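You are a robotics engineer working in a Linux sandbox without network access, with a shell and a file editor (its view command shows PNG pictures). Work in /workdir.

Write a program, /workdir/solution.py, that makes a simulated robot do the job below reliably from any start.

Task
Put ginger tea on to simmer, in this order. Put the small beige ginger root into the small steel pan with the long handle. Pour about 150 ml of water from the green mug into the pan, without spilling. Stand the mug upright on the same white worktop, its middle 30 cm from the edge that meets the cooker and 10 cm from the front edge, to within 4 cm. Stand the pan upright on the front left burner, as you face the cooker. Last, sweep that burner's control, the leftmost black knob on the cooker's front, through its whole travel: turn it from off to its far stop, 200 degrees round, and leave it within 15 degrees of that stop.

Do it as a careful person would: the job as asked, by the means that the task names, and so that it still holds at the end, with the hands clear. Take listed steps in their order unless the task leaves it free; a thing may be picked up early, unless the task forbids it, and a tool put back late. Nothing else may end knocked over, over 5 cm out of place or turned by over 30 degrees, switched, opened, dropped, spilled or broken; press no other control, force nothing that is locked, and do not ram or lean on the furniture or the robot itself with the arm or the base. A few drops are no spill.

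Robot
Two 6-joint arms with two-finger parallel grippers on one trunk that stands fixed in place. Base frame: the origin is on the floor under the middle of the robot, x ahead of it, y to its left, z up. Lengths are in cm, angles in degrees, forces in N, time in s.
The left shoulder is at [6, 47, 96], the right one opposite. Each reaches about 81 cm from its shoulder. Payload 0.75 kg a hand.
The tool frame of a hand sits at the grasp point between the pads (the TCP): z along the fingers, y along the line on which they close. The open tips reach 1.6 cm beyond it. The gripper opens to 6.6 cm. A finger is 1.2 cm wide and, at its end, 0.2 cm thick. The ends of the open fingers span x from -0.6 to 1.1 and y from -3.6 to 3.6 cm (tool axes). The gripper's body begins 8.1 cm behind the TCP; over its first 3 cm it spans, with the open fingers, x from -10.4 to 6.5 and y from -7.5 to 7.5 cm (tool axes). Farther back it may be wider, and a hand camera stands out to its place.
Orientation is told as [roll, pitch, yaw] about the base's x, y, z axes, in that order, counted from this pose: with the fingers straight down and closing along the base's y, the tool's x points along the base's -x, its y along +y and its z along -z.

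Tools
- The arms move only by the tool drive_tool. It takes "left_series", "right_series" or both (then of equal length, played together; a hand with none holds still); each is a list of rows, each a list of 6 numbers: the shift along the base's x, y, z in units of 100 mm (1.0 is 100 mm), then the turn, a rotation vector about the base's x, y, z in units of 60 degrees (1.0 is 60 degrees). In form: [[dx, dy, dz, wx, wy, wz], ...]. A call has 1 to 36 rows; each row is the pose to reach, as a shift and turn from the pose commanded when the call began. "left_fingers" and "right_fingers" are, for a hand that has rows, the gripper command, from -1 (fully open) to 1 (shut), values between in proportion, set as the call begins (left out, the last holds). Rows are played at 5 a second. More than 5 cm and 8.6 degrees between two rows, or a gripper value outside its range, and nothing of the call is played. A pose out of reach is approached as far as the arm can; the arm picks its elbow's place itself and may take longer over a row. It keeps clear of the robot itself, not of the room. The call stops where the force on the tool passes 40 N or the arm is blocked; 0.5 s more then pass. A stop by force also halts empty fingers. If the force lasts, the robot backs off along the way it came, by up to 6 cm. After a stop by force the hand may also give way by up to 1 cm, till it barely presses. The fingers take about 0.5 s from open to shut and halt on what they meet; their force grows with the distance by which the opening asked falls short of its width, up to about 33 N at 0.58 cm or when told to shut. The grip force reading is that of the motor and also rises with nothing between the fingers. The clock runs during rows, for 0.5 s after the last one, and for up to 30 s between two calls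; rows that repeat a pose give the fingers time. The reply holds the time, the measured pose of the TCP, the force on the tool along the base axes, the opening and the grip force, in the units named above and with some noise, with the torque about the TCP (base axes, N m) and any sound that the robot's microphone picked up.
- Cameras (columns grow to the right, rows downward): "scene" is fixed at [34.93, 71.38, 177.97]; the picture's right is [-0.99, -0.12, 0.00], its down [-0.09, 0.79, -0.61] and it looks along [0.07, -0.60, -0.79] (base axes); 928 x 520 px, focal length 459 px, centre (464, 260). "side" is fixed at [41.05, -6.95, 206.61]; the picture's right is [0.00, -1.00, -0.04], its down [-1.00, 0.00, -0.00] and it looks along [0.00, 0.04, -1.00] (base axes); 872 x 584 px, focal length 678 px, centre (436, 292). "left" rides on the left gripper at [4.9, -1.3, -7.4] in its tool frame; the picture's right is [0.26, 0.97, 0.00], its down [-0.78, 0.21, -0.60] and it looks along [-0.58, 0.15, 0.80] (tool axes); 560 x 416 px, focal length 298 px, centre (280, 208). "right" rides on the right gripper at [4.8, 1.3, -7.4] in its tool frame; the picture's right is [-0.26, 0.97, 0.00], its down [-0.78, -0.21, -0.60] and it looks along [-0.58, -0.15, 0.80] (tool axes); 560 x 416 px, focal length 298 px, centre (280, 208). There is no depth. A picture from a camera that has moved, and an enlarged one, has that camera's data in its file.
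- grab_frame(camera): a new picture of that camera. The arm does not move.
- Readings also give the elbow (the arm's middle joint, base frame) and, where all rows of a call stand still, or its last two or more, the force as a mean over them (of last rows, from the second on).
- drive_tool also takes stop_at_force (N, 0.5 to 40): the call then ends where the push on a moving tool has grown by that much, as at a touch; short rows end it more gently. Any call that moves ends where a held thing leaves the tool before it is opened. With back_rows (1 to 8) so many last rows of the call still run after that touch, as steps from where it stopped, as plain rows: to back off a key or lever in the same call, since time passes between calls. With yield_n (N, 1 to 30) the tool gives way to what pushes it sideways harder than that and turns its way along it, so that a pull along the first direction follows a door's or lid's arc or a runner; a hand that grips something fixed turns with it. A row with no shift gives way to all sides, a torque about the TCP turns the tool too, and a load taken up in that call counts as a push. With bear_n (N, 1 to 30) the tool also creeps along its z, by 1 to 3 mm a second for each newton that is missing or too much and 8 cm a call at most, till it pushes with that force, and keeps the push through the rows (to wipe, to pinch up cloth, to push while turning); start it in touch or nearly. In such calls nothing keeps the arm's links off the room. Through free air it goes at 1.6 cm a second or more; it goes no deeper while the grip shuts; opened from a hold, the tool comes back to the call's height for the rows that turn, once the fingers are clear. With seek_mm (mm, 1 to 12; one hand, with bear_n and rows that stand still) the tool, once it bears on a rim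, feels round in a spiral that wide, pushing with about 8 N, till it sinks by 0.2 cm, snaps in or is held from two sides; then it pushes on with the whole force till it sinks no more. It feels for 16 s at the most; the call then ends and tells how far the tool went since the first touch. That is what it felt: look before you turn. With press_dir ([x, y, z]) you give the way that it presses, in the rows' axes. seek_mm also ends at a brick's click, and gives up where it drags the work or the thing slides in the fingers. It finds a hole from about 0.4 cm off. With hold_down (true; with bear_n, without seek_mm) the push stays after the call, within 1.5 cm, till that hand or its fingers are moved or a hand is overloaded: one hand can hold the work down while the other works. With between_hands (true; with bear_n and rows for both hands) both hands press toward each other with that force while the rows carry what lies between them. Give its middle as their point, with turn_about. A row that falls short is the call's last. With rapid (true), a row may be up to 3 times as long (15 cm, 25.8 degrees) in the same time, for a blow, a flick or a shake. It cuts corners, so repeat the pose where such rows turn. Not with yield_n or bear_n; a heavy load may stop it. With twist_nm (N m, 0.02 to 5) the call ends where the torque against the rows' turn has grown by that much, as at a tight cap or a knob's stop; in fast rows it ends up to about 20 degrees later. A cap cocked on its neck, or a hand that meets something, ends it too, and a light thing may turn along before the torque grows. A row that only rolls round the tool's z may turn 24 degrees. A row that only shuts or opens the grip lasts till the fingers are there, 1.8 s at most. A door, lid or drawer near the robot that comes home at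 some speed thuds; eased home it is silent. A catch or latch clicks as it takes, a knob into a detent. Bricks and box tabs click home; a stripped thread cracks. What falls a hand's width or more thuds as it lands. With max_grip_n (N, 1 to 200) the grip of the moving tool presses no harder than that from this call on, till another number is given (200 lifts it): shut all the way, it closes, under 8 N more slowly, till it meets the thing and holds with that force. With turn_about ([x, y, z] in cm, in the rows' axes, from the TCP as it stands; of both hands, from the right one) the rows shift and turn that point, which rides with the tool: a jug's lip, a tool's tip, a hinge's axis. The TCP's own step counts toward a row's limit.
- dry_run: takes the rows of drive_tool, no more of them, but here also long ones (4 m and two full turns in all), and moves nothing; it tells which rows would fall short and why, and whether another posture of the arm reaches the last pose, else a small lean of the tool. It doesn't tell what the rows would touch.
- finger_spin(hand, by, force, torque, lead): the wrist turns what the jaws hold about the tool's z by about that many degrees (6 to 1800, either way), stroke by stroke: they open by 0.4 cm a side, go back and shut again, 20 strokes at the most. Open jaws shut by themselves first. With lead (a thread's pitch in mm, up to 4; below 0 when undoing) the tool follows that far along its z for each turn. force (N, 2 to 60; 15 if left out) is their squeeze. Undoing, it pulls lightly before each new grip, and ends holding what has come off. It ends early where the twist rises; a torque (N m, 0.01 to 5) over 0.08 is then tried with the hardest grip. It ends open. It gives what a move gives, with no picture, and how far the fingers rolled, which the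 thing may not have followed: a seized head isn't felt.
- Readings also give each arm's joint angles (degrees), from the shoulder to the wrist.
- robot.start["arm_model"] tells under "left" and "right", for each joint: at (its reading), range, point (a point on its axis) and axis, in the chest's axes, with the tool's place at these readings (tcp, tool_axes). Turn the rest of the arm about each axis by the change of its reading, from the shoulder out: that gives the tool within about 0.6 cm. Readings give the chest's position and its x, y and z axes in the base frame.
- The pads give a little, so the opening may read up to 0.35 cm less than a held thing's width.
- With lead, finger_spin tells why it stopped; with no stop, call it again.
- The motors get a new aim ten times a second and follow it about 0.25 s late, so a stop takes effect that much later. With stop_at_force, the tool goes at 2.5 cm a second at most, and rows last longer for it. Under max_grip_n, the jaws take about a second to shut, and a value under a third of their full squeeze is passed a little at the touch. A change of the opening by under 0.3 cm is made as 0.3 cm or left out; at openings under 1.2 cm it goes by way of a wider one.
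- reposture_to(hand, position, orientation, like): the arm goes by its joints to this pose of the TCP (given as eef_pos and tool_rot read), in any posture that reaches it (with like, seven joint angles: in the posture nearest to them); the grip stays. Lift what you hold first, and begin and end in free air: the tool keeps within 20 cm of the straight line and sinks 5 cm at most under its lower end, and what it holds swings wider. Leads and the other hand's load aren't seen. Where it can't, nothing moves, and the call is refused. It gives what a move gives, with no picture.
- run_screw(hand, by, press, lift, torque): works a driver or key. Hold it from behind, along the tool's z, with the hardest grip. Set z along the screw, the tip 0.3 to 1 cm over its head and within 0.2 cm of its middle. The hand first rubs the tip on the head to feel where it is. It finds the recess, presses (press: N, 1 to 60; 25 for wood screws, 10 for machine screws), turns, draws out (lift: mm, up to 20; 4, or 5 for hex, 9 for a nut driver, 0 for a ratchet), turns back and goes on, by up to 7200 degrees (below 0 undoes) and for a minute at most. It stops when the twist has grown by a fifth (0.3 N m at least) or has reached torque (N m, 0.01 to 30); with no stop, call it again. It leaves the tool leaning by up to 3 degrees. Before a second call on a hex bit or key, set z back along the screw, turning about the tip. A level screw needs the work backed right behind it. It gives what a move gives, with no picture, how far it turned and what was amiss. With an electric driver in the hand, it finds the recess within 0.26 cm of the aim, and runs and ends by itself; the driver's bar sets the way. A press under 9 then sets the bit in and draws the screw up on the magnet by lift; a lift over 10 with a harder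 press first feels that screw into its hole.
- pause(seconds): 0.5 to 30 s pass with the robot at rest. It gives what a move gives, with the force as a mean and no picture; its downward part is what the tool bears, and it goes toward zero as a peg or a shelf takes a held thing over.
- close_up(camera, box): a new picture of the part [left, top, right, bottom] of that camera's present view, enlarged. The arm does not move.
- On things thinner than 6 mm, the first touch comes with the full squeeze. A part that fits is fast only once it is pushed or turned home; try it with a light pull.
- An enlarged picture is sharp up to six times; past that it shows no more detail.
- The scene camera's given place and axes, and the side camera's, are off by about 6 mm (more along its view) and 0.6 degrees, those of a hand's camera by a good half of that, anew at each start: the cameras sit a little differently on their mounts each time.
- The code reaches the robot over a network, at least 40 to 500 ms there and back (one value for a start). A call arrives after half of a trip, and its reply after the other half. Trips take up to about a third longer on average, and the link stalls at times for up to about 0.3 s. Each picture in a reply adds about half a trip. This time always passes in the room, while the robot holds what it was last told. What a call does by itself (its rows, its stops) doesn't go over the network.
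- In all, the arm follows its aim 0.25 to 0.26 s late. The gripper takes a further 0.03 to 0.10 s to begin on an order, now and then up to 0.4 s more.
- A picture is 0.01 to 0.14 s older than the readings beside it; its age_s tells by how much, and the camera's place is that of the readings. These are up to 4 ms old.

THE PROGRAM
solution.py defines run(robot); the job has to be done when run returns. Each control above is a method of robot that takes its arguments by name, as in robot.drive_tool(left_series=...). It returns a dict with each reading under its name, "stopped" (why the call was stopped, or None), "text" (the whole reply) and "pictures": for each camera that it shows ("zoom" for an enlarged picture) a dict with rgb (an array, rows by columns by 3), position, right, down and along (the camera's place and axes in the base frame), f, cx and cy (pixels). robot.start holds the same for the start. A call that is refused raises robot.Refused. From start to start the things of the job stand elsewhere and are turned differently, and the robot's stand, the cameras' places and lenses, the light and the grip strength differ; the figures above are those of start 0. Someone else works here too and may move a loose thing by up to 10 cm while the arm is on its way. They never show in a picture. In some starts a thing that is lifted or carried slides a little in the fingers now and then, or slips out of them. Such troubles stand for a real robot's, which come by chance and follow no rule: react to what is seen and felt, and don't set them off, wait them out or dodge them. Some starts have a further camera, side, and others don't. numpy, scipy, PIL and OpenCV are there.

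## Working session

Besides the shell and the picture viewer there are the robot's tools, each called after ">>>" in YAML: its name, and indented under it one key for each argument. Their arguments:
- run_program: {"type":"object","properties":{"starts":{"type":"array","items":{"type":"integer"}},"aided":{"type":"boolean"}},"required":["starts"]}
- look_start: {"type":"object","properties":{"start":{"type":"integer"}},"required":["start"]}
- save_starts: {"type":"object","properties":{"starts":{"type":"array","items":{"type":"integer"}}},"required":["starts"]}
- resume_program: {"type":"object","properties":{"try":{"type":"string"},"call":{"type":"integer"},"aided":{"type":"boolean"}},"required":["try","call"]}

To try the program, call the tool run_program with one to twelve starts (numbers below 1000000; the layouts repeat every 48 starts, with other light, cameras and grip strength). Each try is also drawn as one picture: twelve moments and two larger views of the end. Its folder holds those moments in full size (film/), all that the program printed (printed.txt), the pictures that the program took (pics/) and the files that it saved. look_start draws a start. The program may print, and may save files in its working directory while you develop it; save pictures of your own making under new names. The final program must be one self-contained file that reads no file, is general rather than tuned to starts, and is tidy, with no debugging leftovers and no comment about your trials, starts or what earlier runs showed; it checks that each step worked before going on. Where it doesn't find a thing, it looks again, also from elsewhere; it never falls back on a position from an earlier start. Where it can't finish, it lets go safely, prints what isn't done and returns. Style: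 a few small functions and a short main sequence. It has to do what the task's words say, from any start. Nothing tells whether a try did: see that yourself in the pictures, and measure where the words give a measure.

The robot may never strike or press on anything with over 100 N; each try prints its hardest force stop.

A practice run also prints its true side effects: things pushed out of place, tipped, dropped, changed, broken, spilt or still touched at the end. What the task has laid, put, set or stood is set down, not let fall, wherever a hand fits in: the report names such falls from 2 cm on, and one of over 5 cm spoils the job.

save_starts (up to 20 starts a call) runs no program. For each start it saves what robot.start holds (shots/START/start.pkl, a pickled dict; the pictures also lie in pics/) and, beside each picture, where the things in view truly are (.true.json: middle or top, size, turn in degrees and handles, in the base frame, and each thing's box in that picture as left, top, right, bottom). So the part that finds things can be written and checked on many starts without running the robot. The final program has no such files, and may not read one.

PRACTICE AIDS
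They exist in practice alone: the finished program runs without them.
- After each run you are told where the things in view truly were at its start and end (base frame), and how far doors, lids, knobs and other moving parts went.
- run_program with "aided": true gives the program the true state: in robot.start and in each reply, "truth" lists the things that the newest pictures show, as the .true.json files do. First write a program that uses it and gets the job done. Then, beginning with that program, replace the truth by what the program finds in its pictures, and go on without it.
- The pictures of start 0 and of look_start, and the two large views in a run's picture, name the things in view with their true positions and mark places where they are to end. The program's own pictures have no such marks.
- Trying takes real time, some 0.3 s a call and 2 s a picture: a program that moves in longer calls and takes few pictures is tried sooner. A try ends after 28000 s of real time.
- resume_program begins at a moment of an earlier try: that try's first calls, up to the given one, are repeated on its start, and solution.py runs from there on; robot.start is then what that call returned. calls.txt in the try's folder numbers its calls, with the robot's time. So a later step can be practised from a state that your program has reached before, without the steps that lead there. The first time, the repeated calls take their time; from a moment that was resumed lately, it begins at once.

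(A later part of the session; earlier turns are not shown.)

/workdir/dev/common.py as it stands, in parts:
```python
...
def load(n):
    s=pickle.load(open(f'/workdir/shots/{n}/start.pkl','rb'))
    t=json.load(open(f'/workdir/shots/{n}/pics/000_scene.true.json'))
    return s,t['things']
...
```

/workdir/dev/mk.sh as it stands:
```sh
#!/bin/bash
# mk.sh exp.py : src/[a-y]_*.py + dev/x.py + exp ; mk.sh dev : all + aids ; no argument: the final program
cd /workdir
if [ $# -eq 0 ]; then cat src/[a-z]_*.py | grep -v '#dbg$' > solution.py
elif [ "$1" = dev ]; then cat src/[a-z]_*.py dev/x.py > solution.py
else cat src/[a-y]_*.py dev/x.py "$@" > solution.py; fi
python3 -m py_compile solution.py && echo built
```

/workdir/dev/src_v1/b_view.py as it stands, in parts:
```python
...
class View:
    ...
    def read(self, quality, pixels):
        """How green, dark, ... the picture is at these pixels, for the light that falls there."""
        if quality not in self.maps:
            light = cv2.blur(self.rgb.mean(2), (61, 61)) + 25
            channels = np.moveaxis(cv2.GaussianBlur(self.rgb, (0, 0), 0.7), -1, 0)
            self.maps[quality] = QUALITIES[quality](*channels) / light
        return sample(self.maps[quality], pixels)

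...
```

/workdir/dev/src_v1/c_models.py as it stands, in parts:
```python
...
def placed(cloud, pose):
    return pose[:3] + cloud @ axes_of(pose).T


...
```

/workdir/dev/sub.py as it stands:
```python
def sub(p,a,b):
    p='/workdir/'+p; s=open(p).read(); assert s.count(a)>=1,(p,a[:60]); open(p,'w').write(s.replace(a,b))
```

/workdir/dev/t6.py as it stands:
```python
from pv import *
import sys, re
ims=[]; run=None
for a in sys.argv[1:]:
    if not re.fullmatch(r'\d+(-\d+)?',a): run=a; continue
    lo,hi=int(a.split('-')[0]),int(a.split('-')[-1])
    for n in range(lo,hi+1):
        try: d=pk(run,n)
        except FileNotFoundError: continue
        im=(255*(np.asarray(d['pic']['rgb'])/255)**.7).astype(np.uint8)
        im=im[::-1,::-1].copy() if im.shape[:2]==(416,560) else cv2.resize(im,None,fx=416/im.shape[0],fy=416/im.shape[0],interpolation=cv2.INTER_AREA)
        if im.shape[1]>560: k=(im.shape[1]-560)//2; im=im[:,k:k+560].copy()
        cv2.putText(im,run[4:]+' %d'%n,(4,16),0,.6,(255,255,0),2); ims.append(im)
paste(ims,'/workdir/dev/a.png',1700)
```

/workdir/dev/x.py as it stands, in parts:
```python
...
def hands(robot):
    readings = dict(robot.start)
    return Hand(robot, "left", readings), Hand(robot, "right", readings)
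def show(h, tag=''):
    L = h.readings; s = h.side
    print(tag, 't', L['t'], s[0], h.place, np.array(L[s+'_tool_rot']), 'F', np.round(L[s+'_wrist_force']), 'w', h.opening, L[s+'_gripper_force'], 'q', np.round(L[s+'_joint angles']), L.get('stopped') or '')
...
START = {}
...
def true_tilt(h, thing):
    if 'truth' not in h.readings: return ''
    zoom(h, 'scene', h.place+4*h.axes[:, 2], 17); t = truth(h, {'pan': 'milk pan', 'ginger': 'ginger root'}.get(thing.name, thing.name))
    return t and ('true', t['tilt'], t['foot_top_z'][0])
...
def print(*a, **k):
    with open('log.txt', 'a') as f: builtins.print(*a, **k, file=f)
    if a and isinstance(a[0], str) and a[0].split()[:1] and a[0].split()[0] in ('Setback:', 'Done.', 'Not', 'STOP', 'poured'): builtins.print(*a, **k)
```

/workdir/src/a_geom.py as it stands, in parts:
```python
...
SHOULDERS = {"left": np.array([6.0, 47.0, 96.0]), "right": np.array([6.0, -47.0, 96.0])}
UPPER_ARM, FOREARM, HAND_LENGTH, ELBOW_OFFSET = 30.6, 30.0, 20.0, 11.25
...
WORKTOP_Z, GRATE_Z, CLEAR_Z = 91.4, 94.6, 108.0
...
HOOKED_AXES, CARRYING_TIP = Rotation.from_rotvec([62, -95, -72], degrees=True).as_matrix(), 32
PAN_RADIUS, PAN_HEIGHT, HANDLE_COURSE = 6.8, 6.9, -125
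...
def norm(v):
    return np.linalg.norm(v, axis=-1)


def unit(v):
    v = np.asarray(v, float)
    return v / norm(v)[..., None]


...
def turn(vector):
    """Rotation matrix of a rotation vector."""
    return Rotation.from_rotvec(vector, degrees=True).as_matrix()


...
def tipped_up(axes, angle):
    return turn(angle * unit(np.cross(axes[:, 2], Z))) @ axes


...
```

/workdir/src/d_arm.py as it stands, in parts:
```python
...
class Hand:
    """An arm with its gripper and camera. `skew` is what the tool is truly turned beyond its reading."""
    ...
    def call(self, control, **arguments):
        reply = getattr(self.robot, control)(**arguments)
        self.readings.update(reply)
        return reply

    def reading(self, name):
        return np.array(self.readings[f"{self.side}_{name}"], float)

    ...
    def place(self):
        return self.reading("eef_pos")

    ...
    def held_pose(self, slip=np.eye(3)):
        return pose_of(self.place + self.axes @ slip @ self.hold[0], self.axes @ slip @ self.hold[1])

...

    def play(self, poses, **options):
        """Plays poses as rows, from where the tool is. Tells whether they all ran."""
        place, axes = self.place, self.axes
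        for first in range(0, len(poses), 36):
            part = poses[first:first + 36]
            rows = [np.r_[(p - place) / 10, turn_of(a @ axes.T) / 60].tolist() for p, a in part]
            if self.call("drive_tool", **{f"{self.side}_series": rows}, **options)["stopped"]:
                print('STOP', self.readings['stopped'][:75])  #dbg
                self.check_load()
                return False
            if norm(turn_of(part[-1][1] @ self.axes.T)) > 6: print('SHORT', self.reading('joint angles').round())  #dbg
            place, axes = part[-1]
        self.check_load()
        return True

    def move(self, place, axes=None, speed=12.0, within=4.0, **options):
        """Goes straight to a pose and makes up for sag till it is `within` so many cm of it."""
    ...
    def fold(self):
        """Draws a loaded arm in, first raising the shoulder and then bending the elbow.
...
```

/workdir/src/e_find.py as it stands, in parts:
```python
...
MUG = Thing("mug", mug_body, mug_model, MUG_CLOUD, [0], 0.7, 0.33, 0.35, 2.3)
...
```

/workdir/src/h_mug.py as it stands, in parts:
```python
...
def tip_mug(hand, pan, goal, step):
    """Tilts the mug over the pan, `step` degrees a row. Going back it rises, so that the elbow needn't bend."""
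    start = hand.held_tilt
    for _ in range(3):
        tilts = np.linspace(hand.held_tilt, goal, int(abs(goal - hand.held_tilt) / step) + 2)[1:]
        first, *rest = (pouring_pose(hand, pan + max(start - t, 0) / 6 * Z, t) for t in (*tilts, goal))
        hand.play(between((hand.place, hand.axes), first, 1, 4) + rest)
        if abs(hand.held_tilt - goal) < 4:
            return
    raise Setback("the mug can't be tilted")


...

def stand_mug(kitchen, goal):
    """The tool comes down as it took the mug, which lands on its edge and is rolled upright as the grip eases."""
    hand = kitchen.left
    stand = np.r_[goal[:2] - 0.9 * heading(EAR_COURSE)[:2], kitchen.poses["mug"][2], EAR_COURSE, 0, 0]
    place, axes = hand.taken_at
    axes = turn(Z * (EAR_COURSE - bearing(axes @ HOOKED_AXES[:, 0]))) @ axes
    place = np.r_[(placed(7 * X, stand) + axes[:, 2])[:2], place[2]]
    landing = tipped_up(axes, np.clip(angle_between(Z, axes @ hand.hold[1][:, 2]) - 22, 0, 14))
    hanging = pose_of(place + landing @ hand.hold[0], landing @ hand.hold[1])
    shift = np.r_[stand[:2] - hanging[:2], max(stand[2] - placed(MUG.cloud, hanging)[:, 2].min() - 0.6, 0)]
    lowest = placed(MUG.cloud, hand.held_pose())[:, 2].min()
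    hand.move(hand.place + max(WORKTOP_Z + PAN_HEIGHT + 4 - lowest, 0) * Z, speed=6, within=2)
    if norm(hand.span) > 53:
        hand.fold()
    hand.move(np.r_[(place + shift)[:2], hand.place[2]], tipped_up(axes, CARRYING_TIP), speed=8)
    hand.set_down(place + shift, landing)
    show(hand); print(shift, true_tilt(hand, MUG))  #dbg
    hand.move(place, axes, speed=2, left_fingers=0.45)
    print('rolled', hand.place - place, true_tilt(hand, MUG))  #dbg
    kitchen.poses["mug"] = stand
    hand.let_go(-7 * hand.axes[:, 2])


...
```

```bash
cd /workdir; for s in 144 166; do cut -c1-200 runs/076_start$s/log.txt | sed -n '/^ t /,/^rolled/p'; echo; done; grep -h "^back\|^folded\|^handle \[" runs/076_start{150,145,2,23}/log.txt | cut -c1-200
```

```text
 t 120.0 l [ 56.89   0.13 113.38] [  77.4  -85.4 -140.2] F [-20.  15.  -7.] w 0.58 21.0 q [  35.   33.    0.   66.  103.   29. -110.] 
handle 0.1 0.7 watch 0.47 tilt 11.5 slid [1. 4. 4.] pan [ 1.5  0.5 -0.1] ('true', 12, 105.8) err [-0.2 -0.2 -0.1] edge [-1.6 -3.4 14.6]
handle 0.1 0.7 watch 0.65 tilt 38.4 slid [1. 4. 3.] pan [-0.1 -0.2  0.1] ('true', 37, 100.1) err [-0.2 -0.  -0. ] edge [-0.  -3.7  9.5]
handle 0.1 0.7 watch 0.57 tilt 36.5 slid [1. 5. 4.] pan [0.1 0.1 0.1] ('true', 37, 98.3) err [-0.2 -0.1 -0.1] edge [ 0.3 -3.5  7.5]
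handle 0.1 0.71 watch 0.75 tilt 53.1 slid [1. 5. 4.] pan [-0.1 -0.1  0.3] ('true', 54, 98.0) err [-0.2  0.  -0. ] edge [ 0.9 -3.9  7.5]
 t 151.8 l [ 63.8    6.04 111.52] [-119.1  -35.4   58.5] F [-5.  2.  2.] w 0.58 21.5 q [  30.   44.    0.   66.  156.   47. -104.] 
handle 0.1 0.71 watch 0.51 tilt 71.3 slid [1. 4. 3.] pan [-0.   0.   0.2] ('true', 71, 98.0) err [-0.2 -0.  -0.1] edge [ 1.  -5.1  7.7]
aimed 71.0
back t 159.2 l [ 61.86   0.84 109.84] [-99.5 -71.8  37.8] F [ 15.  -9. -19.] w 0.58 21.2 q [ 32.  43.   0.  56. 112.  32. -96.] 
handle 0.1 0.71 watch 0.65 tilt 33.8 slid [1. 5. 4.] pan [-0.   0.  -0.4] ('true', 34, 99.2) err [-0.1 -0.  -0.4] edge [ 1.6 -2.7  7.8]
STOP stopped in row 4 (left hand): the force on the tool passed its limit at 40 
folded 57.4 57.6 [ 62.05   0.52 112.86] [ 4.  -3.2  0.5]
STOP stopped in row 4 (left hand): the force on the tool passed its limit at 40 
STOP stopped in row 8 (left hand): the force on the tool passed its limit at 40 
folded 55.8 55.8 [ 60.82   2.2  107.39] [0.2 0.5 0.2]
over [ 0.01 -0.1   1.97] [3.  0.4 3.2]
further [ 0.02 -0.06 -0.25] [-0.6  0.8  2.8]
 t 186.9 l [44.95 21.49 97.12] [  42.6  -65.9 -156.6] F [-1.  1.  3.] w 0.58 20.9 q [  10.   32.    0.   89.   69.   91. -140.] 
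[-0.58 -0.88  1.16] ('true', 16, 91.2)
rolled [-0.07 -0.04  0.2 ] ('true', 4, 91.2)

 t 126.7 l [ 57.73   0.27 113.25] [  88.4  -87.9 -154.8] F [-23.  16.  -8.] w 0.46 32.8 q [  33.   36.    0.   61.  100.   34. -104.] 
handle 0.1 0.66 watch 0.43 tilt 19.0 slid [ 5. 13. -4.] pan [ 0.1  0.2 -0. ] ('true', 21, 105.0) err [-0.1 -0.2 -0.6] edge [ 0.4 -3.6 13.3]
handle 0.1 0.67 watch 0.69 tilt 38.1 slid [ 6. 13. -5.] pan [-0.2 -0.3  0.2] ('true', 39, 100.4) err [-0.1 -0.1 -0.3] edge [-1.4 -3.4  9.2]
handle 0.1 0.67 watch 0.69 tilt 36.9 slid [ 5. 12. -5.] pan [ 0.  -0.1 -0.2] ('true', 37, 99.1) err [-0.1 -0.1 -0.6] edge [-1.  -3.2  7.7]
handle 0.1 0.69 watch 0.67 tilt 51.6 slid [ 5. 13. -4.] pan [-0.1 -0.1  0.4] ('true', 54, 98.2) err [-0.1 -0.1 -0.5] edge [-0.3 -4.2  7.2]
 t 163.0 l [ 63.41   6.5  112.4 ] [-122.9  -35.7   57.9] F [ 2. -1.  2.] w 0.42 33.0 q [  29.   44.    0.   65.  152.   51. -102.] 
handle 0.1 0.68 watch 0.51 tilt 71.4 slid [ 5. 12. -4.] pan [-0.1 -0.1  0.4] ('true', 73, 98.7) err [-0.   0.1 -0.3] edge [-0.2 -4.8  8.2]
aimed 70.7
back t 171.2 l [ 60.04   1.66 112.3 ] [-104.4  -74.8   37.6] F [  0.   1. -13.] w 0.42 33.4 q [ 30.  40.   0.  59. 107.  38. -94.] 
handle 0.1 0.67 watch 0.67 tilt 36.4 slid [ 5. 11. -5.] pan [-0.1  0.  -0.5] ('true', 36, 102.1) err [-0.  -0.1 -0.9] edge [-0.  -3.3 10.1]
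folded 55.7 53.1 [ 56.36   3.82 118.35] [ 5.6 -3.6  3.2]
over [-0.12 -0.07  1.68] [ 3.5 -0.4  2.8]
further [-0.02 -0.09 -0.25] [ 3.6 -0.9  2.8]
 t 197.5 l [45.51 20.66 97.73] [  41.5  -66.1 -159.3] F [ 4. -1.  3.] w 0.42 32.7 q [  11.   34.    0.   83.   68.   94. -137.] 
[-0.32 -1.95  1.72] ('true', 22, 90.9)
rolled [-0.02 -0.08  0.22] ('true', 4, 91.3)

back t 136.8 l [ 51.85  -7.11 112.68] [-108.4  -73.6   37.8] F [  2.   0. -12.] w 0.57 33.1 q [  42.   38.    0.   62.  117.   31. -103.] 
folded 55.7 53.3 [ 48.55  -4.41 118.21] [-0.8 -2.   2.6]
handle [-1.13 -0.46  0.44] 0.5 [-1.27 -2.57 -2.13]
back t 151.5 l [ 46.93   0.68 111.48] [-102.2  -79.    26.9] F [  1.   0. -13.] w 0.49 33.2 q [  37.   22.    0.   89.  118.   44. -113.] 
handle [0.08 0.24 1.87] 0.41 [ 3.05 -1.39 -5.21]
back t 136.8 l [ 56.22  -3.02 111.96] [-108.7  -73.7   40.7] F [  0.   1. -11.] w 0.58 25.7 q [  37.   39.    0.   61.  116.   34. -101.] 
folded 55.8 53.3 [ 52.69  -0.64 118.39] [ 1.5 -3.2  3.8]
handle [-1.1  -0.16  0.75] 0.54 [-0.39 -0.23 -1.9 ]
back t 169.3 l [ 48.47  13.61 111.68] [-98.7 -76.2  33.3] F [  3.  -0. -14.] w 0.66 32.7 q [  24.    9.    0.  108.  120.   49. -116.] 
handle [-0.83  0.44  0.06] 0.52 [-0.58 -0.17 -0.42]
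```

```bash
cd /workdir; grep -n "pause" runs/076_start144/calls.txt; sed -n 88,110p runs/076_start144/calls.txt | tr '\n' ';'; cat > dev/e35.py <<'EOF'


def torques(h):
    F = h.reading('wrist_force'); M = h.reading('ft_torque'); q = h.reading('joint angles')
    axis = unit(np.cross(Z, h.span)); elbow = h.reading('elbow')
    return [round(float((np.cross((h.place - p) / 100, F) + M) @ axis), 1) for p in (SHOULDERS[h.side], elbow)]
def run(robot):
    START.update(robot.start)
    h, _ = hands(robot)
    builtins.print(h.reading('joint angles'), h.reading('wrist_force'), torques(h))
    span = h.span; axis = unit(np.cross(span, Z))
    for k in range(14):
        step = turn((k + 1) * axis) @ span * (1 + 0.002 * (k + 1)) - turn(k * axis) @ span * (1 + 0.002 * k)
        h.play([(h.place + step, h.axes)])
        builtins.print(k + 1, h.reading('joint angles')[[1, 3]], h.reading('wrist_force'), torques(h))
EOF
dev/mk.sh dev/e35.py
```

```text
92:92 151.8 s pause
88 140.5 s grab_frame;89 140.9 s close_up;90 144.4 s close_up;91 149.1 s drive_tool;92 151.8 s pause;93 152.1 s grab_frame;94 152.5 s close_up;95 155.8 s close_up;96 159.2 s drive_tool;97 159.5 s grab_frame;98 160.0 s close_up;99 163.4 s close_up;100 165.1 s drive_tool;101 166.6 s drive_tool;102 167.9 s drive_tool;103 170.1 s drive_tool;104 174.4 s drive_tool;105 177.0 s drive_tool;106 179.6 s drive_tool;107 180.9 s drive_tool;108 182.0 s drive_tool;109 184.7 s drive_tool;110 186.9 s drive_tool;built
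```

>>> resume_program:
  try: "076_start144"
  call: 92
  aided: true

```text
start 144: the program ran to its end; ended at 165 s after 14 calls; force stops 0; side effects: mug tipped; mug is still touched; ginger root was let fall 4 cm into its place; picture: runs/077_start144/film.png
truly, at the start (base frame, cm): ginger root middle [43.6, 0.8, 92.4], turned -80.0 degrees; milk pan middle [61.9, 1.8, 96.3], turned -125.0 degrees; mug middle [48.5, 12.9, 96.1], turned 150.0 degrees; left worktop top [54.0, 23.0, 91.4], turned -90.0 degrees; front left ring top [56.5, -26.5, 94.6], turned -90.0 degrees; front left knob middle [36.8, -22.9, 85.3], turned to 0.0 degrees (shut 0.0, open 200.0); back left knob middle [36.8, -34.0, 85.3], turned to 0.0 degrees (shut 0.0, open 200.0); burner cap middle [56.5, -26.5, 92.7], turned -90.0 degrees
truly, at the end (base frame, cm): ginger root middle [66.4, 7.2, 92.9], turned -53.0 degrees; milk pan middle [61.6, 1.9, 96.3], turned -126.0 degrees; mug middle [64.1, 6.4, 115.4], turned -175.0 degrees; left worktop top [54.0, 23.0, 91.4], turned -90.0 degrees; front left ring top [56.5, -26.5, 94.6], turned -90.0 degrees; front left knob middle [36.8, -22.9, 85.3], turned to 0.0 degrees (shut 0.0, open 200.0); pink gerbera middle [81.2, -1.4, 115.6], turned -90.0 degrees; pink gerbera middle [81.4, 3.7, 115.3], turned -90.0 degrees; tall glass vase middle [84.5, -0.2, 110.6], turned -90.0 degrees; apple middle [75.5, 15.2, 97.5], turned -104.0 degrees; cream gerbera middle [83.7, -4.9, 115.6], turned -90.0 degrees; orange middle [82.4, 12.7, 97.7], turned -91.0 degrees; cream gerbera middle [87.8, 4.9, 116.9], turned -90.0 degrees; orange middle [78.3, 22.4, 98.3], turned -51.0 degrees; cream gerbera middle [88.6, -2.5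, 117.0], turned -90.0 degrees; orange middle [84.9, 24.9, 101.9], turned -66.0 degrees
truly, parts that move: front left knob turns from 0 (shut) to 200 (open) degrees: 0 at the start, 0 to 0 on the way, 0 at the end; back left knob turns from 0 (shut) to 200 (open) degrees: 0 at the start, 0 to 0 on the way, 0 at the end; back right knob turns from 0 (shut) to 200 (open) degrees: 0 at the start, 0 to 0 on the way, 0 at the end; front right knob turns from 0 (shut) to 200 (open) degrees: 0 at the start, 0 to 0 on the way, 0 at the end; utensil drawer slides from 0 (shut) to 400 (open) mm: 0 at the start, 0 to 0 on the way, 0 at the end
[  30.5   43.5    0.    66.1  155.9   46.7 -104.3] [-5.9  2.   0.5] [-1.0, 0.3]
1 [43.5 66.1] [-5.   1.7 -3.8] [1.5, 1.5]
2 [43.5 65.9] [-9.1  6.2 -8.7] [4.1, 3.9]
3 [43.5 65.1] [ -5.6   4.  -10.3] [5.9, 4.5]
4 [43.4 64.5] [ -1.3   0.9 -13.8] [9.2, 6.1]
5 [43.  63.9] [  0.3  -0.2 -14. ] [9.7, 6.2]
6 [42.3 63.3] [  0.5   0.4 -13.8] [9.5, 6.1]
7 [41.6 62.6] [  0.7  -0.5 -13.7] [9.6, 6.1]
8 [40.8 62.3] [  1.1  -0.8 -12.4] [8.7, 5.5]
9 [40.1 61.7] [  0.9  -0.2 -12.9] [9.0, 5.7]
10 [39.3 61.3] [  2.   -0.7 -13.4] [9.6, 6.0]
11 [38.8 60.5] [  1.9  -0.8 -13.4] [9.6, 6.1]
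12 [38. 60.] [  1.2  -1.  -12.4] [8.8, 5.6]
13 [37.5 58.9] [  1.   -0.5 -13.1] [9.2, 5.9]
14 [36.6 58.5] [  1.7  -0.7 -13.7] [9.7, 6.3]
```

```bash
cd /workdir; python3 - <<'EOF'
import pickle,sys
sys.path.insert(0,'dev')
from pv import *
np.set_printoptions(precision=1, suppress=True, linewidth=200)
def torques(h):
    F = h.reading('wrist_force'); M = h.reading('ft_torque')
    axis = unit(np.cross(Z, h.span)); elbow = h.reading('elbow'); wrist=h.span+SHOULDERS[h.side]
    return [round(float((np.cross((h.place - p) / 100, F) + M) @ axis), 1) for p in (SHOULDERS[h.side], elbow,wrist)]
import glob
for s in (144,166,150,2):
    print(s)
    for f in sorted(glob.glob(f'runs/076_start{s}/p*.pkl')):
        e=pickle.load(open(f,'rb'))
        st=e['state']
        if e['cam']=='right' and st['left_grip_width']<1:
            h=Hand(None,'left',st); print('  ',f[-7:-4],h.reading('joint angles'),h.reading('wrist_force'),h.reading('ft_torque'),torques(h))
EOF
```

```text
144
   076 [  34.9   32.7    0.    65.5  103.1   28.7 -109.8] [-19.6  15.   -6.8] [-0.4  0.2 -0.4] [0.3, 4.3, 1.2]
   080 [  32.8   38.4    0.    65.7  131.8   34.4 -114.2] [-11.9   6.5  -1.7] [-0.1  0.1  0. ] [-0.9, 1.4, -0.1]
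   084 [  32.3   40.5    0.    65.7  131.    36.9 -114.5] [-18.8  12.1  -2.4] [-0.1  0.5  0.3] [-1.0, 2.6, 0.1]
   088 [  31.2   42.5    0.    64.6  144.    41.5 -110.3] [-1.6  1.2  0.4] [0.2 0.3 0.2] [-0.2, 0.3, 0.2]
   093 [  30.5   43.5    0.    66.1  155.9   46.7 -104.3] [-4.9  2.2  2.1] [0.3 0.3 0.1] [-1.9, -0.4, -0.4]
   097 [ 31.8  43.1   0.   56.5 111.6  31.9 -95.5] [ 15.4  -8.7 -19.1] [-0.4  0.1 -0.4] [16.0, 8.1, 3.4]
166
   076 [  33.    35.8    0.    61.1  100.1   34.  -104.4] [-22.9  16.1  -7.5] [-0.4  0.2 -0.3] [0.3, 4.5, 1.2]
   081 [  30.4   37.     0.    67.6  123.    40.9 -108.9] [ 4.  -3.3  2.5] [0.1 0.3 0.3] [-0.6, -1.1, 0.0]
   086 [  30.3   39.     0.    67.3  123.4   42.3 -111.3] [-20.4  13.5  -3.9] [0.1 0.2 0.2] [-0.5, 3.3, 0.1]
   090 [  30.    42.3    0.    65.3  137.5   46.2 -107.4] [-23.6  13.5  -2.8] [0.2 0.2 0.2] [-1.9, 2.4, -0.9]
   095 [  29.4   44.     0.    65.2  152.5   50.8 -101.6] [ 2.1 -1.2  1.5] [0.3 0.3 0.1] [-0.3, -0.3, 0.3]
   099 [ 30.5  39.6   0.   58.6 107.1  37.6 -93.9] [  0.5   1.  -13. ] [-0.3  0.2 -0.3] [9.0, 6.0, 2.1]
150
   075 [  46.4   31.9    0.    71.1  118.2   28.8 -119.5] [-13.8  17.2  -6. ] [-0.4  0.2 -0.3] [0.4, 4.0, 0.8]
   079 [  43.5   35.6    0.    68.6  130.2   33.1 -117. ] [-15.8  15.1  -4.9] [0.2 0.2 0.3] [0.1, 3.6, 0.6]
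   083 [  43.    37.1    0.    68.4  131.6   35.3 -118.5] [-3.4  2.7  1.7] [0.2 0.3 0.3] [-1.5, -0.2, -0.1]
   087 [  41.9   38.3    0.    69.5  144.5   40.4 -114.5] [-0.1 -0.8  2.1] [0.3 0.2 0.2] [-1.0, -0.6, -0.0]
   092 [  40.8   39.3    0.    70.5  154.6   45.1 -107.3] [-2.8  1.7  1. ] [0.3 0.2 0.2] [-0.8, 0.0, -0.0]
   096 [  42.2   37.9    0.    61.9  117.1   31.4 -102.7] [  1.8   0.4 -12.3] [-0.4  0.1 -0.3] [8.6, 5.6, 2.0]
2
   072 [  39.7   32.3    0.    69.7  114.    31.3 -115.2] [-4.8  2.5 -0.5] [-0.1  0.3  0.4] [-0.3, 0.7, 0.2]
   077 [  37.1   36.4    0.    67.3  123.    35.9 -113.3] [-21.1  14.5  -4.8] [-0.1  0.3  0.3] [-0.6, 3.6, 0.4]
   081 [  37.1   37.9    0.    66.9  124.9   36.8 -115.9] [-8.3  7.2 -2.1] [-0.5  0.2 -0.2] [-0.3, 1.4, -0.0]
   085 [  36.1   39.7    0.    67.1  138.3   41.5 -112.6] [ 2.7 -3.7  1.9] [0.2 0.2 0.2] [-0.3, -0.7, 0.2]
   090 [  34.8   40.9    0.    68.6  149.9   47.  -106.1] [-2.8  0.7  1.2] [0.2 0.4 0.2] [-0.9, -0.1, -0.0]
   094 [  36.7   39.1    0.    61.3  115.5   34.2 -101.4] [  0.3   0.6 -11. ] [-0.3  0.1 -0.1] [7.6, 5.1, 1.8]
```

```bash
cd /workdir; python3 dev/t6.py 076_start144 93-99 076_start166 99-101; ls runs/076_start144/film
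```

```text
00_0s.png
01_14s.png
02_37s.png
03_60s.png
04_85s.png
05_112s.png
06_136s.png
07_174s.png
08_220s.png
09_273s.png
10_346s.png
11_429s.png
```

View /workdir/dev/a.png

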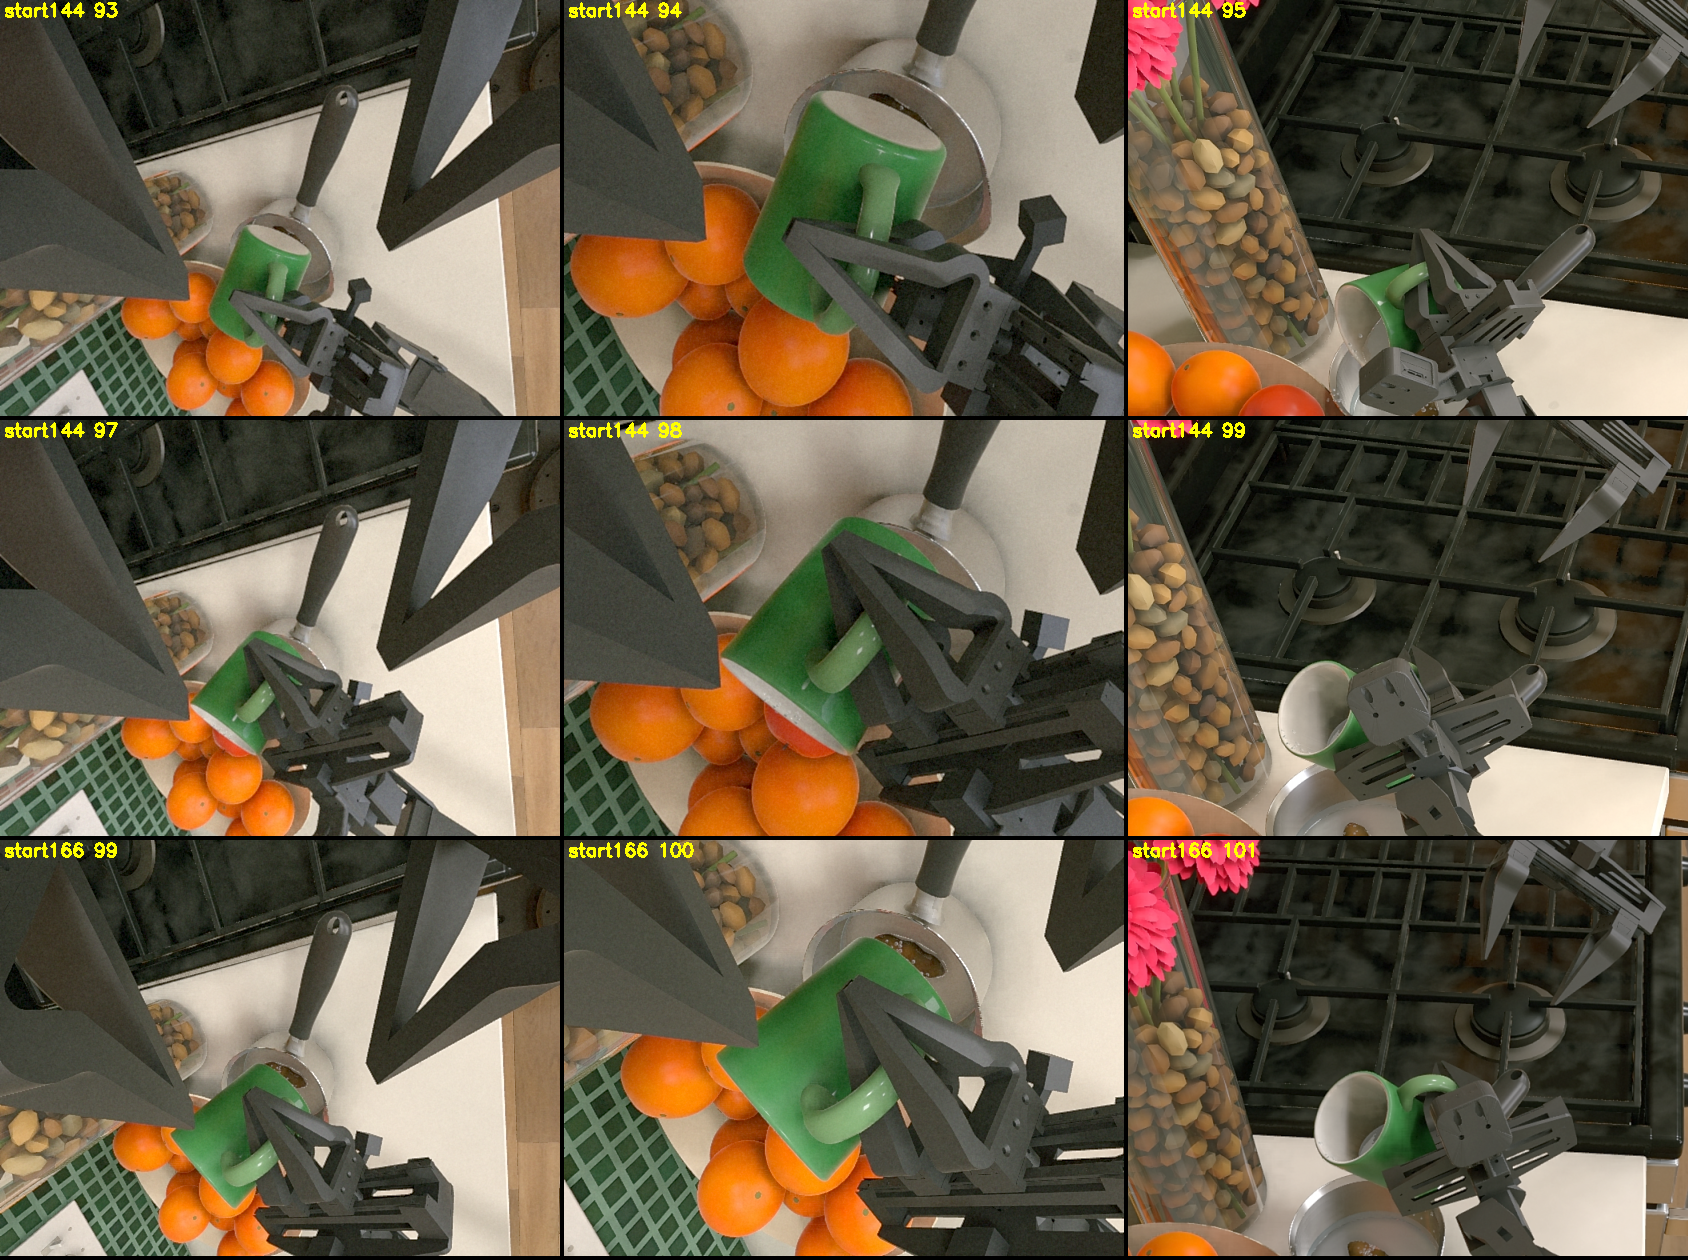

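```bash
cd /workdir; cat > dev/e35.py <<'EOF'


def torques(h):
    F = h.reading('wrist_force'); M = h.reading('ft_torque'); q = h.reading('joint angles')
    axis = unit(np.cross(Z, h.span)); elbow = h.reading('elbow')
    return [round(float((np.cross((h.place - p) / 100, F) + M) @ axis), 1) for p in (SHOULDERS[h.side], elbow, h.span + SHOULDERS[h.side])]
def say(h, tag): builtins.print(tag, h.reading('joint angles')[[1, 3]], h.reading('wrist_force'), torques(h), h.place)
def shoulder(h, a):
    # the shoulder alone, the hand turning along
    axis = unit(np.cross(h.span, Z)); R = turn(a * axis); s = SHOULDERS[h.side]
    h.play([(s + R @ (h.place - s), R @ h.axes)])
def elbow(h, a):
    axis = unit(np.cross(Z, h.span)); R = turn(a * axis); s = h.reading('elbow')
    h.play([(s + R @ (h.place - s), R @ h.axes)])
def run(robot):
    START.update(robot.start)
    h, _ = hands(robot)
    say(h, 'start')
    h.call('pause', seconds=4); say(h, 'paused')
    for k in range(3): shoulder(h, 0.7); say(h, 'sh')
    for k in range(8): elbow(h, 1.5); say(h, 'el')
EOF
dev/mk.sh dev/e35.py
```

```text
built
```

>>> resume_program:
  try: "076_start144"
  call: 96
  aided: true

```text
start 144: the program ran to its end; ended at 175 s after 12 calls; force stops 1, the hardest at 40 N; side effects: mug is still touched; ginger root was let fall 4 cm into its place; picture: runs/078_start144/film.png
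truly, at the start (base frame, cm): ginger root middle [43.6, 0.8, 92.4], turned -80.0 degrees; milk pan middle [61.9, 1.8, 96.3], turned -125.0 degrees; mug middle [48.5, 12.9, 96.1], turned 150.0 degrees; left worktop top [54.0, 23.0, 91.4], turned -90.0 degrees; front left ring top [56.5, -26.5, 94.6], turned -90.0 degrees; front left knob middle [36.8, -22.9, 85.3], turned to 0.0 degrees (shut 0.0, open 200.0); back left knob middle [36.8, -34.0, 85.3], turned to 0.0 degrees (shut 0.0, open 200.0); burner cap middle [56.5, -26.5, 92.7], turned -90.0 degrees
truly, at the end (base frame, cm): milk pan middle [60.6, 0.9, 95.7], turned -125.0 degrees; mug middle [62.8, 4.8, 101.4], turned -146.0 degrees; left worktop top [54.0, 23.0, 91.4], turned -90.0 degrees; front left ring top [56.5, -26.5, 94.6], turned -90.0 degrees; front left knob middle [36.8, -22.9, 85.3], turned to 0.0 degrees (shut 0.0, open 200.0); apple middle [75.5, 15.2, 97.5], turned -104.0 degrees; tall glass vase middle [84.5, -0.2, 110.6], turned -90.0 degrees; orange middle [82.4, 12.7, 97.7], turned -91.0 degrees; pink gerbera middle [81.2, -1.4, 115.6], turned -90.0 degrees; orange middle [78.3, 22.4, 98.3], turned -51.0 degrees; burner cap middle [56.5, -26.5, 92.7], turned -90.0 degrees; mandarin middle [83.6, 20.6, 94.4], turned -99.0 degrees; pink gerbera middle [81.4, 3.7, 115.3], turned -90.0 degrees; orange middle [74.9, 29.8, 98.0], turned -54.0 degrees; orange middle [90.5, 14.1, 99.0], turned -95.0 degrees; cream gerbera middle [83.7, -4.9, 115.6], turned -90.0 degrees
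truly, parts that move: front left knob turns from 0 (shut) to 200 (open) degrees: 0 at the start, 0 to 0 on the way, 0 at the end; back left knob turns from 0 (shut) to 200 (open) degrees: 0 at the start, 0 to 0 on the way, 0 at the end
start [43.1 56.5] [ 13.9  -8.8 -19.1] [15.8, 8.1, 3.3] [ 61.85   0.84 109.86]
paused [42.9 56.3] [ 19.5 -12.5 -16.8] [15.2, 6.9, 3.0] [ 61.8    0.84 110.32]
sh [42.8 56. ] [ 21.  -12.9 -15.3] [14.5, 6.2, 2.9] [ 61.77   0.81 110.58]
sh [42.7 55.8] [ 21.4 -12.6 -20. ] [17.9, 8.5, 3.7] [ 61.85   0.76 110.71]
sh [42.7 54.8] [ 26.  -15.8 -19.4] [18.6, 8.3, 3.7] [ 61.84   0.73 111.45]
STOP stopped in row 1 (left hand): the force on the tool passed its limit at 40 
el [42.7 55.8] [-17.6  12.2  -5.8] [1.0, 3.4, 0.7] [ 61.86   0.77 110.78]
el [42.7 56.1] [ 6.7 -3.5 -0.8] [1.5, -0.1, 0.1] [ 61.81   0.76 110.34]
el [42.8 58. ] [ 7.9 -5.7  0.6] [0.9, -0.7, 0.1] [ 61.73   0.83 108.8 ]
el [42.8 59.6] [12.6 -9.5  1.2] [1.0, -1.5, -0.1] [ 61.64   0.94 107.56]
el [42.7 60.8] [12.4 -6.9  2.2] [0.1, -2.0, -0.3] [ 61.81   1.42 106.77]
el [42.7 62.9] [ 9.8 -3.6 -1.8] [2.0, -0.3, 0.0] [ 61.57   1.58 105.01]
el [42.4 63.8] [ 18.5 -10.2   1.6] [0.6, -2.9, -0.6] [ 61.41   1.68 104.76]
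el [41.6 65.3] [ 19.  -11.2   5.9] [-2.4, -5.0, -1.4] [ 61.13   1.9  104.66]
```

```bash
cd /workdir; python3 - <<'EOF'
s=open('dev/e35.py').read()
s=s[:s.index("    h.call('pause'")]+'''    h.call('pause', seconds=20); say(h, 'paused')
    for k in range(8): shoulder(h, 1); say(h, 'sh')
    for k in range(7): shoulder(h, -1)
    say(h, 'down')
    for k in range(4): elbow(h, -2)
    say(h, 'out')
    for k in range(8): shoulder(h, 1); say(h, 'sh')
'''
open('dev/e35.py','w').write(s)
EOF
dev/mk.sh dev/e35.py
```

```text
built
```

>>> resume_program:
  try: "076_start144"
  call: 92
  aided: true

```text
start 144: the program ran to its end; ended at 199 s after 28 calls; force stops 0; side effects: mug tipped; mug is still touched; ginger root was let fall 4 cm into its place; picture: runs/079_start144/film.png
truly, at the start (base frame, cm): ginger root middle [43.6, 0.8, 92.4], turned -80.0 degrees; milk pan middle [61.9, 1.8, 96.3], turned -125.0 degrees; mug middle [48.5, 12.9, 96.1], turned 150.0 degrees; left worktop top [54.0, 23.0, 91.4], turned -90.0 degrees; front left ring top [56.5, -26.5, 94.6], turned -90.0 degrees; front left knob middle [36.8, -22.9, 85.3], turned to 0.0 degrees (shut 0.0, open 200.0); back left knob middle [36.8, -34.0, 85.3], turned to 0.0 degrees (shut 0.0, open 200.0); burner cap middle [56.5, -26.5, 92.7], turned -90.0 degrees
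truly, at the end (base frame, cm): ginger root middle [66.4, 7.2, 92.9], turned -53.0 degrees; milk pan middle [61.6, 1.9, 96.3], turned -126.0 degrees; mug middle [64.9, 5.6, 117.0], turned 173.0 degrees; left worktop top [54.0, 23.0, 91.4], turned -90.0 degrees; front left ring top [56.5, -26.5, 94.6], turned -90.0 degrees; front left knob middle [36.8, -22.9, 85.3], turned to 0.0 degrees (shut 0.0, open 200.0); pink gerbera middle [81.2, -1.4, 115.6], turned -90.0 degrees; pink gerbera middle [81.4, 3.7, 115.3], turned -90.0 degrees; tall glass vase middle [84.5, -0.2, 110.6], turned -90.0 degrees; cream gerbera middle [83.7, -4.9, 115.6], turned -90.0 degrees; apple middle [75.5, 15.2, 97.5], turned -104.0 degrees; cream gerbera middle [87.8, 4.9, 116.9], turned -90.0 degrees; orange middle [82.4, 12.7, 97.7], turned -91.0 degrees; orange middle [78.3, 22.4, 98.3], turned -51.0 degrees; cream gerbera middle [88.6, -2.5, 117.0], turned -90.0 degrees; burner cap middle [56.5, -26.5, 92.7], turned -90.0 degrees
truly, parts that move: front left knob turns from 0 (shut) to 200 (open) degrees: 0 at the start, 0 to 0 on the way, 0 at the end; back left knob turns from 0 (shut) to 200 (open) degrees: 0 at the start, 0 to 0 on the way, 0 at the end
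start [43.5 66.1] [-5.9  2.   0.5] [-1.0, 0.3, -0.2] [ 63.81   6.06 111.54]
paused [43.9 66.1] [-4.7  1.6 -0.3] [-0.4, 0.4, -0.2] [ 63.93   6.07 111.05]
sh [43.9 66.1] [ 6.2 -1.7 -5.4] [4.5, 2.1, 1.2] [ 63.95   6.09 111.06]
sh [43.9 66.1] [12.4 -6.5 -9.5] [8.5, 3.7, 2.5] [ 63.95   6.1  111.09]
sh [43.7 66. ] [  0.2   1.2 -12.2] [8.4, 5.4, 2.0] [ 63.95   6.08 111.32]
sh [42.8 65.7] [  2.5  -1.  -13.5] [9.8, 5.9, 2.4] [ 63.76   6.17 112.57]
sh [42.1 65.3] [  1.2   0.4 -13.7] [9.4, 5.9, 2.1] [ 63.62   6.3  113.76]
sh [41.3 64.9] [  0.9  -0.4 -12.8] [9.0, 5.7, 2.1] [ 63.44   6.38 114.97]
sh [40.8 64.2] [  2.3  -0.3 -12.3] [9.1, 5.8, 2.4] [ 63.28   6.46 116.12]
sh [39.8 63.8] [  1.4  -0.9 -13. ] [9.3, 5.9, 2.3] [ 63.05   6.63 117.45]
down [43.2 64.2] [ 2.3 -0.2  1.2] [-0.3, -0.3, 0.2] [ 63.88   6.03 113.22]
out [43.6 56.4] [-24.5  15.   -4.4] [-3.5, 0.5, -2.3] [ 63.75   6.09 118.85]
sh [43.6 56. ] [-17.7  10.8  -6.8] [0.1, 2.0, -1.0] [ 63.74   6.11 119.1 ]
sh [43.6 55.9] [ 4.3 -3.2 -8. ] [6.6, 3.6, 1.5] [ 63.74   6.09 119.13]
sh [43.6 55.7] [  1.7  -1.2 -11.9] [8.6, 5.3, 1.9] [ 63.77   6.15 119.42]
sh [43.4 55.2] [  0.5  -0.8 -12.9] [9.0, 5.6, 1.9] [ 63.66   6.24 120.  ]
sh [43.2 54.2] [  4.9  -3.7 -14.8] [11.7, 6.9, 2.8] [ 63.62   6.26 120.76]
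sh [43.1 53.7] [ 10.2  -5.2 -16.1] [13.9, 7.8, 3.5] [ 63.57   6.31 121.27]
sh [43.1 53.4] [ 22.1 -13.3 -15.3] [17.5, 9.1, 5.4] [ 63.51   6.27 121.46]
sh [43.  52.3] [ 21.9 -13.8 -17. ] [18.4, 9.6, 5.2] [ 63.46   6.31 122.26]
```

```bash
cd /workdir/dev
cat > ed.py <<'EOF'
from sub import sub
sub('src/h_mug.py','''    lowest = placed(MUG.cloud, hand.held_pose())[:, 2].min()
    hand.move(hand.place + max(WORKTOP_Z + PAN_HEIGHT + 4 - lowest, 0) * Z, speed=6, within=2)
    if norm(hand.span) > 53:
        hand.fold()
    hand.move(np.r_[(place + shift)[:2], hand.place[2]], tipped_up(axes, CARRYING_TIP), speed=8)
''','''    leave_pan(hand)
    hand.move(np.r_[(place + shift)[:2], hand.place[2]], tipped_up(axes, CARRYING_TIP), speed=8)
    show(hand, 'carried')  #dbg
''')
sub('src/h_mug.py','''def stand_mug(kitchen''','''def leave_pan(hand):
    """Lifts the mug and swings it in by the wrist and the waist: far out, the shoulder is too weak to raise it."""
    lacking = WORKTOP_Z + PAN_HEIGHT + 4 - placed(MUG.cloud, hand.held_pose())[:, 2].min()
    axes = tipped_up(hand.axes, np.clip(3.2 * lacking, 0, 15))
    hand.move(*hand.about_wrist(axes), speed=6)
    show(hand, 'tipped'); print(round(lacking, 1), true_tilt(hand, MUG))  #dbg
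    if norm(hand.span) > 52:
        hand.play([hand.about_wrist(turn(-4 * waist * Z) @ axes, waist) for waist in range(1, 16)])
        show(hand, 'swung'); print(true_tilt(hand, MUG))  #dbg


def stand_mug(kitchen''')
sub('src/h_mug.py','''`step` degrees a row. Going back it rises, so that the elbow needn't bend."""''','''`step` degrees a row. Going back it rises, to make up for the arm's sag."""''')
sub('src/d_arm.py','''    def play(self''','''    def about_wrist(self, axes, waist=0):
        """The tool's pose with these axes that leaves shoulder and elbow as they are, the waist turned by so much."""
        return SHOULDERS[self.side] + turn(waist * Z) @ self.span + HAND_LENGTH * axes[:, 2], axes

    def play(self''')
EOF
python3 ed.py; cd ..; dev/mk.sh; python3 dev/lint.py; dev/mk.sh dev; cat dev/e34.py dev/v34.py dev/ids.py | head -80
```

```text
built
1377 lines
built

WHEN = [None]
def slack(h, tag):
    if WHEN[0] != tag: return
    WHEN[0] = None
    before = true_tilt(h, MUG)
    load, h.load = h.load, None
    h.fingers(h.opening + 0.5, rows=1); h.fingers(0, rows=5); h.load = load
    builtins.print('slack', tag, 'dip', round(angle_between(Z, h.axes[:, 2]) - 90), before, true_tilt(h, MUG), h.opening)
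_move = Hand.move
def move(self, place, axes=None, **k):
    if self.load and k.get('speed') == 6 and k.get('within') == 1.5:
        if WHEN[0] == 'mid':
            poses = between((self.place, self.axes), (place, axes), 1.2, 3.6)
            self.play(poses[:len(poses) // 2]); slack(self, 'mid')
        _move(self, place, axes, **k); slack(self, 'top')
        zoom(self, 'scene', self.place, 14); t = truth(self, 'mug')
        builtins.print('scooped', (self.axes.T @ (np.array(t['centre']) - self.place)).round(1), 'expected', (self.hold[0] + self.hold[1] @ [1.9, 0, 4.75]).round(1), 'tilt', t['tilt'], round(norm(self.held_pose()[4:])), 'w', self.opening)
        return
    return _move(self, place, axes, **k)
Hand.move = move
_watch = watch_mug
N = [0]
def watch_mug(kitchen, pan):
    N[0] += 1; slack(kitchen.left, f'w{N[0]}')
    return _watch(kitchen, pan)
_stand = stand_mug
def stand_mug(kitchen, goal):
    slack(kitchen.left, 'stand'); _stand(kitchen, goal)

def run(robot):
    START.update(robot.start)
    start = IDS[tuple(round(x, 1) for x in robot.start['pictures']['scene']['position'])]
    WHEN[0] = PLAN[start]
    K = Kitchen(robot); K.cameras = ['scene']
    K.corner = true_corner(K.left)
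    K.poses['mug'] = true_mug(K.left); K.poses['pan'] = true_pan(K.left)
    try: add_water(K)
    except Setback as e: builtins.print("Setback", e); K.left.withdraw()
    zoom(K.left, 'scene', K.corner + [10, 30, 4], 14); t = truth(K.left, 'mug')
    builtins.print('mug off', (np.array(t['centre']) - K.corner - [10, 30, 0])[:2].round(1), t['yaw'], t['tilt'])
PLAN = {0: 'mid', 6: 'mid', 23: 'top', 2: 'w1', 3: 'w2', 1: 'w4', 27: 'stand', 17: None}
IDS = {(np.float64(34.9), np.float64(71.4), np.float64(178.0)): 0, (np.float64(-40.8), np.float64(-68.9), np.float64(193.4)): 1, (np.float64(50.0), np.float64(64.0), np.float64(182.7)): 2, (np.float64(36.3), np.float64(-92.1), np.float64(204.6)): 3, (np.float64(7.0), np.float64(-66.7), np.float64(174.2)): 4, (np.float64(15.3), np.float64(-53.4), np.float64(189.5)): 5, (np.float64(9.0), np.float64(52.9), np.float64(188.8)): 6, (np.float64(34.8), np.float64(-66.7), np.float64(180.0)): 7, (np.float64(16.2), np.float64(107.0), np.float64(185.9)): 8, (np.float64(17.8), np.float64(58.2), np.float64(187.0)): 9, (np.float64(-15.5), np.float64(-84.4), np.float64(198.4)): 10, (np.float64(34.6), np.float64(-59.9), np.float64(186.5)): 11, (np.float64(-8.9), np.float64(-64.4), np.float64(168.2)): 12, (np.float64(31.4), np.float64(-73.6), np.float64(220.1)): 13, (np.float64(38.2), np.float64(-73.2), np.float64(220.4)): 14, (np.float64(21.8), np.float64(91.6), np.float64(166.2)): 15, (np.float64(-1.6), np.float64(-62.4), np.float64(175.1)): 16, (np.float64(24.3), np.float64(-66.2), np.float64(179.2)): 17, (np.float64(-22.4), np.float64(71.9), np.float64(216.9)): 18, (np.float64(7.0), np.float64(115.4), np.float64(189.8)): 19, (np.float64(35.8), np.float64(-81.9), np.float64(213.4)): 20, (np.float64(42.9), np.float64(-62.4), np.float64(184.8)):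 21, (np.float64(17.2), np.float64(55.8), np.float64(186.9)): 22, (np.float64(13.8), np.float64(-70.5), np.float64(221.7)): 23, (np.float64(21.8), np.float64(60.1), np.float64(187.3)): 24, (np.float64(-6.4), np.float64(-57.1), np.float64(168.4)): 25, (np.float64(35.0), np.float64(-74.1), np.float64(219.7)): 26, (np.float64(6.4), np.float64(-51.1), np.float64(185.4)): 27, (np.float64(42.0), np.float64(-60.6), np.float64(185.1)): 28, (np.float64(6.8), np.float64(-65.4), np.float64(222.6)): 29, (np.float64(21.8), np.float64(57.0), np.float64(187.4)): 30, (np.float64(-32.5), np.float64(55.7), np.float64(220.4)): 31, (np.float64(-2.7), np.float64(-72.5), np.float64(214.8)): 32, (np.float64(39.5), np.float64(-56.3), np.float64(188.8)): 33, (np.float64(-10.6), np.float64(-61.6), np.float64(170.3)): 34, (np.float64(9.7), np.float64(92.2), np.float64(161.4)): 35, (np.float64(21.0), np.float64(75.6), np.float64(170.0)): 36, (np.float64(48.5), np.float64(-61.6), np.float64(183.3)): 37, (np.float64(21.4), np.float64(129.3), np.float64(179.7)): 38, (np.float64(11.3), np.float64(-49.7), np.float64(191.0)): 39, (np.float64(21.7), np.float64(-64.0), np.float64(181.5)): 40, (np.float64(-5.4), np.float64(-67.3), np.float64(164.0)): 41, (np.float64(15.2), np.float64(-64.4), np.float64(179.3)): 42, (np.float64(-8.7), np.float64(-60.4), np.float64(172.2)): 43, (np.float64(19.7), np.float64(89.8), np.float64(167.0)): 44, (np.float64(-13.7), np.float64(52.1), np.float64(179.0)): 45, (np.float64(26.1), np.float64(62.2), np.float64(184.1)): 46, (np.float64(11.5), np.float64(-65.0), np.float64(177.6)): 47, (np.float64(28.3), np.float64(59.1), np.float64(187.5)): 48, (np.float64(36.8), np.float64(64.6), np.float64(184.6)): 49, (np.float64(34.8), np.float64(73.2), np.float64(175.0)): 50}
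```

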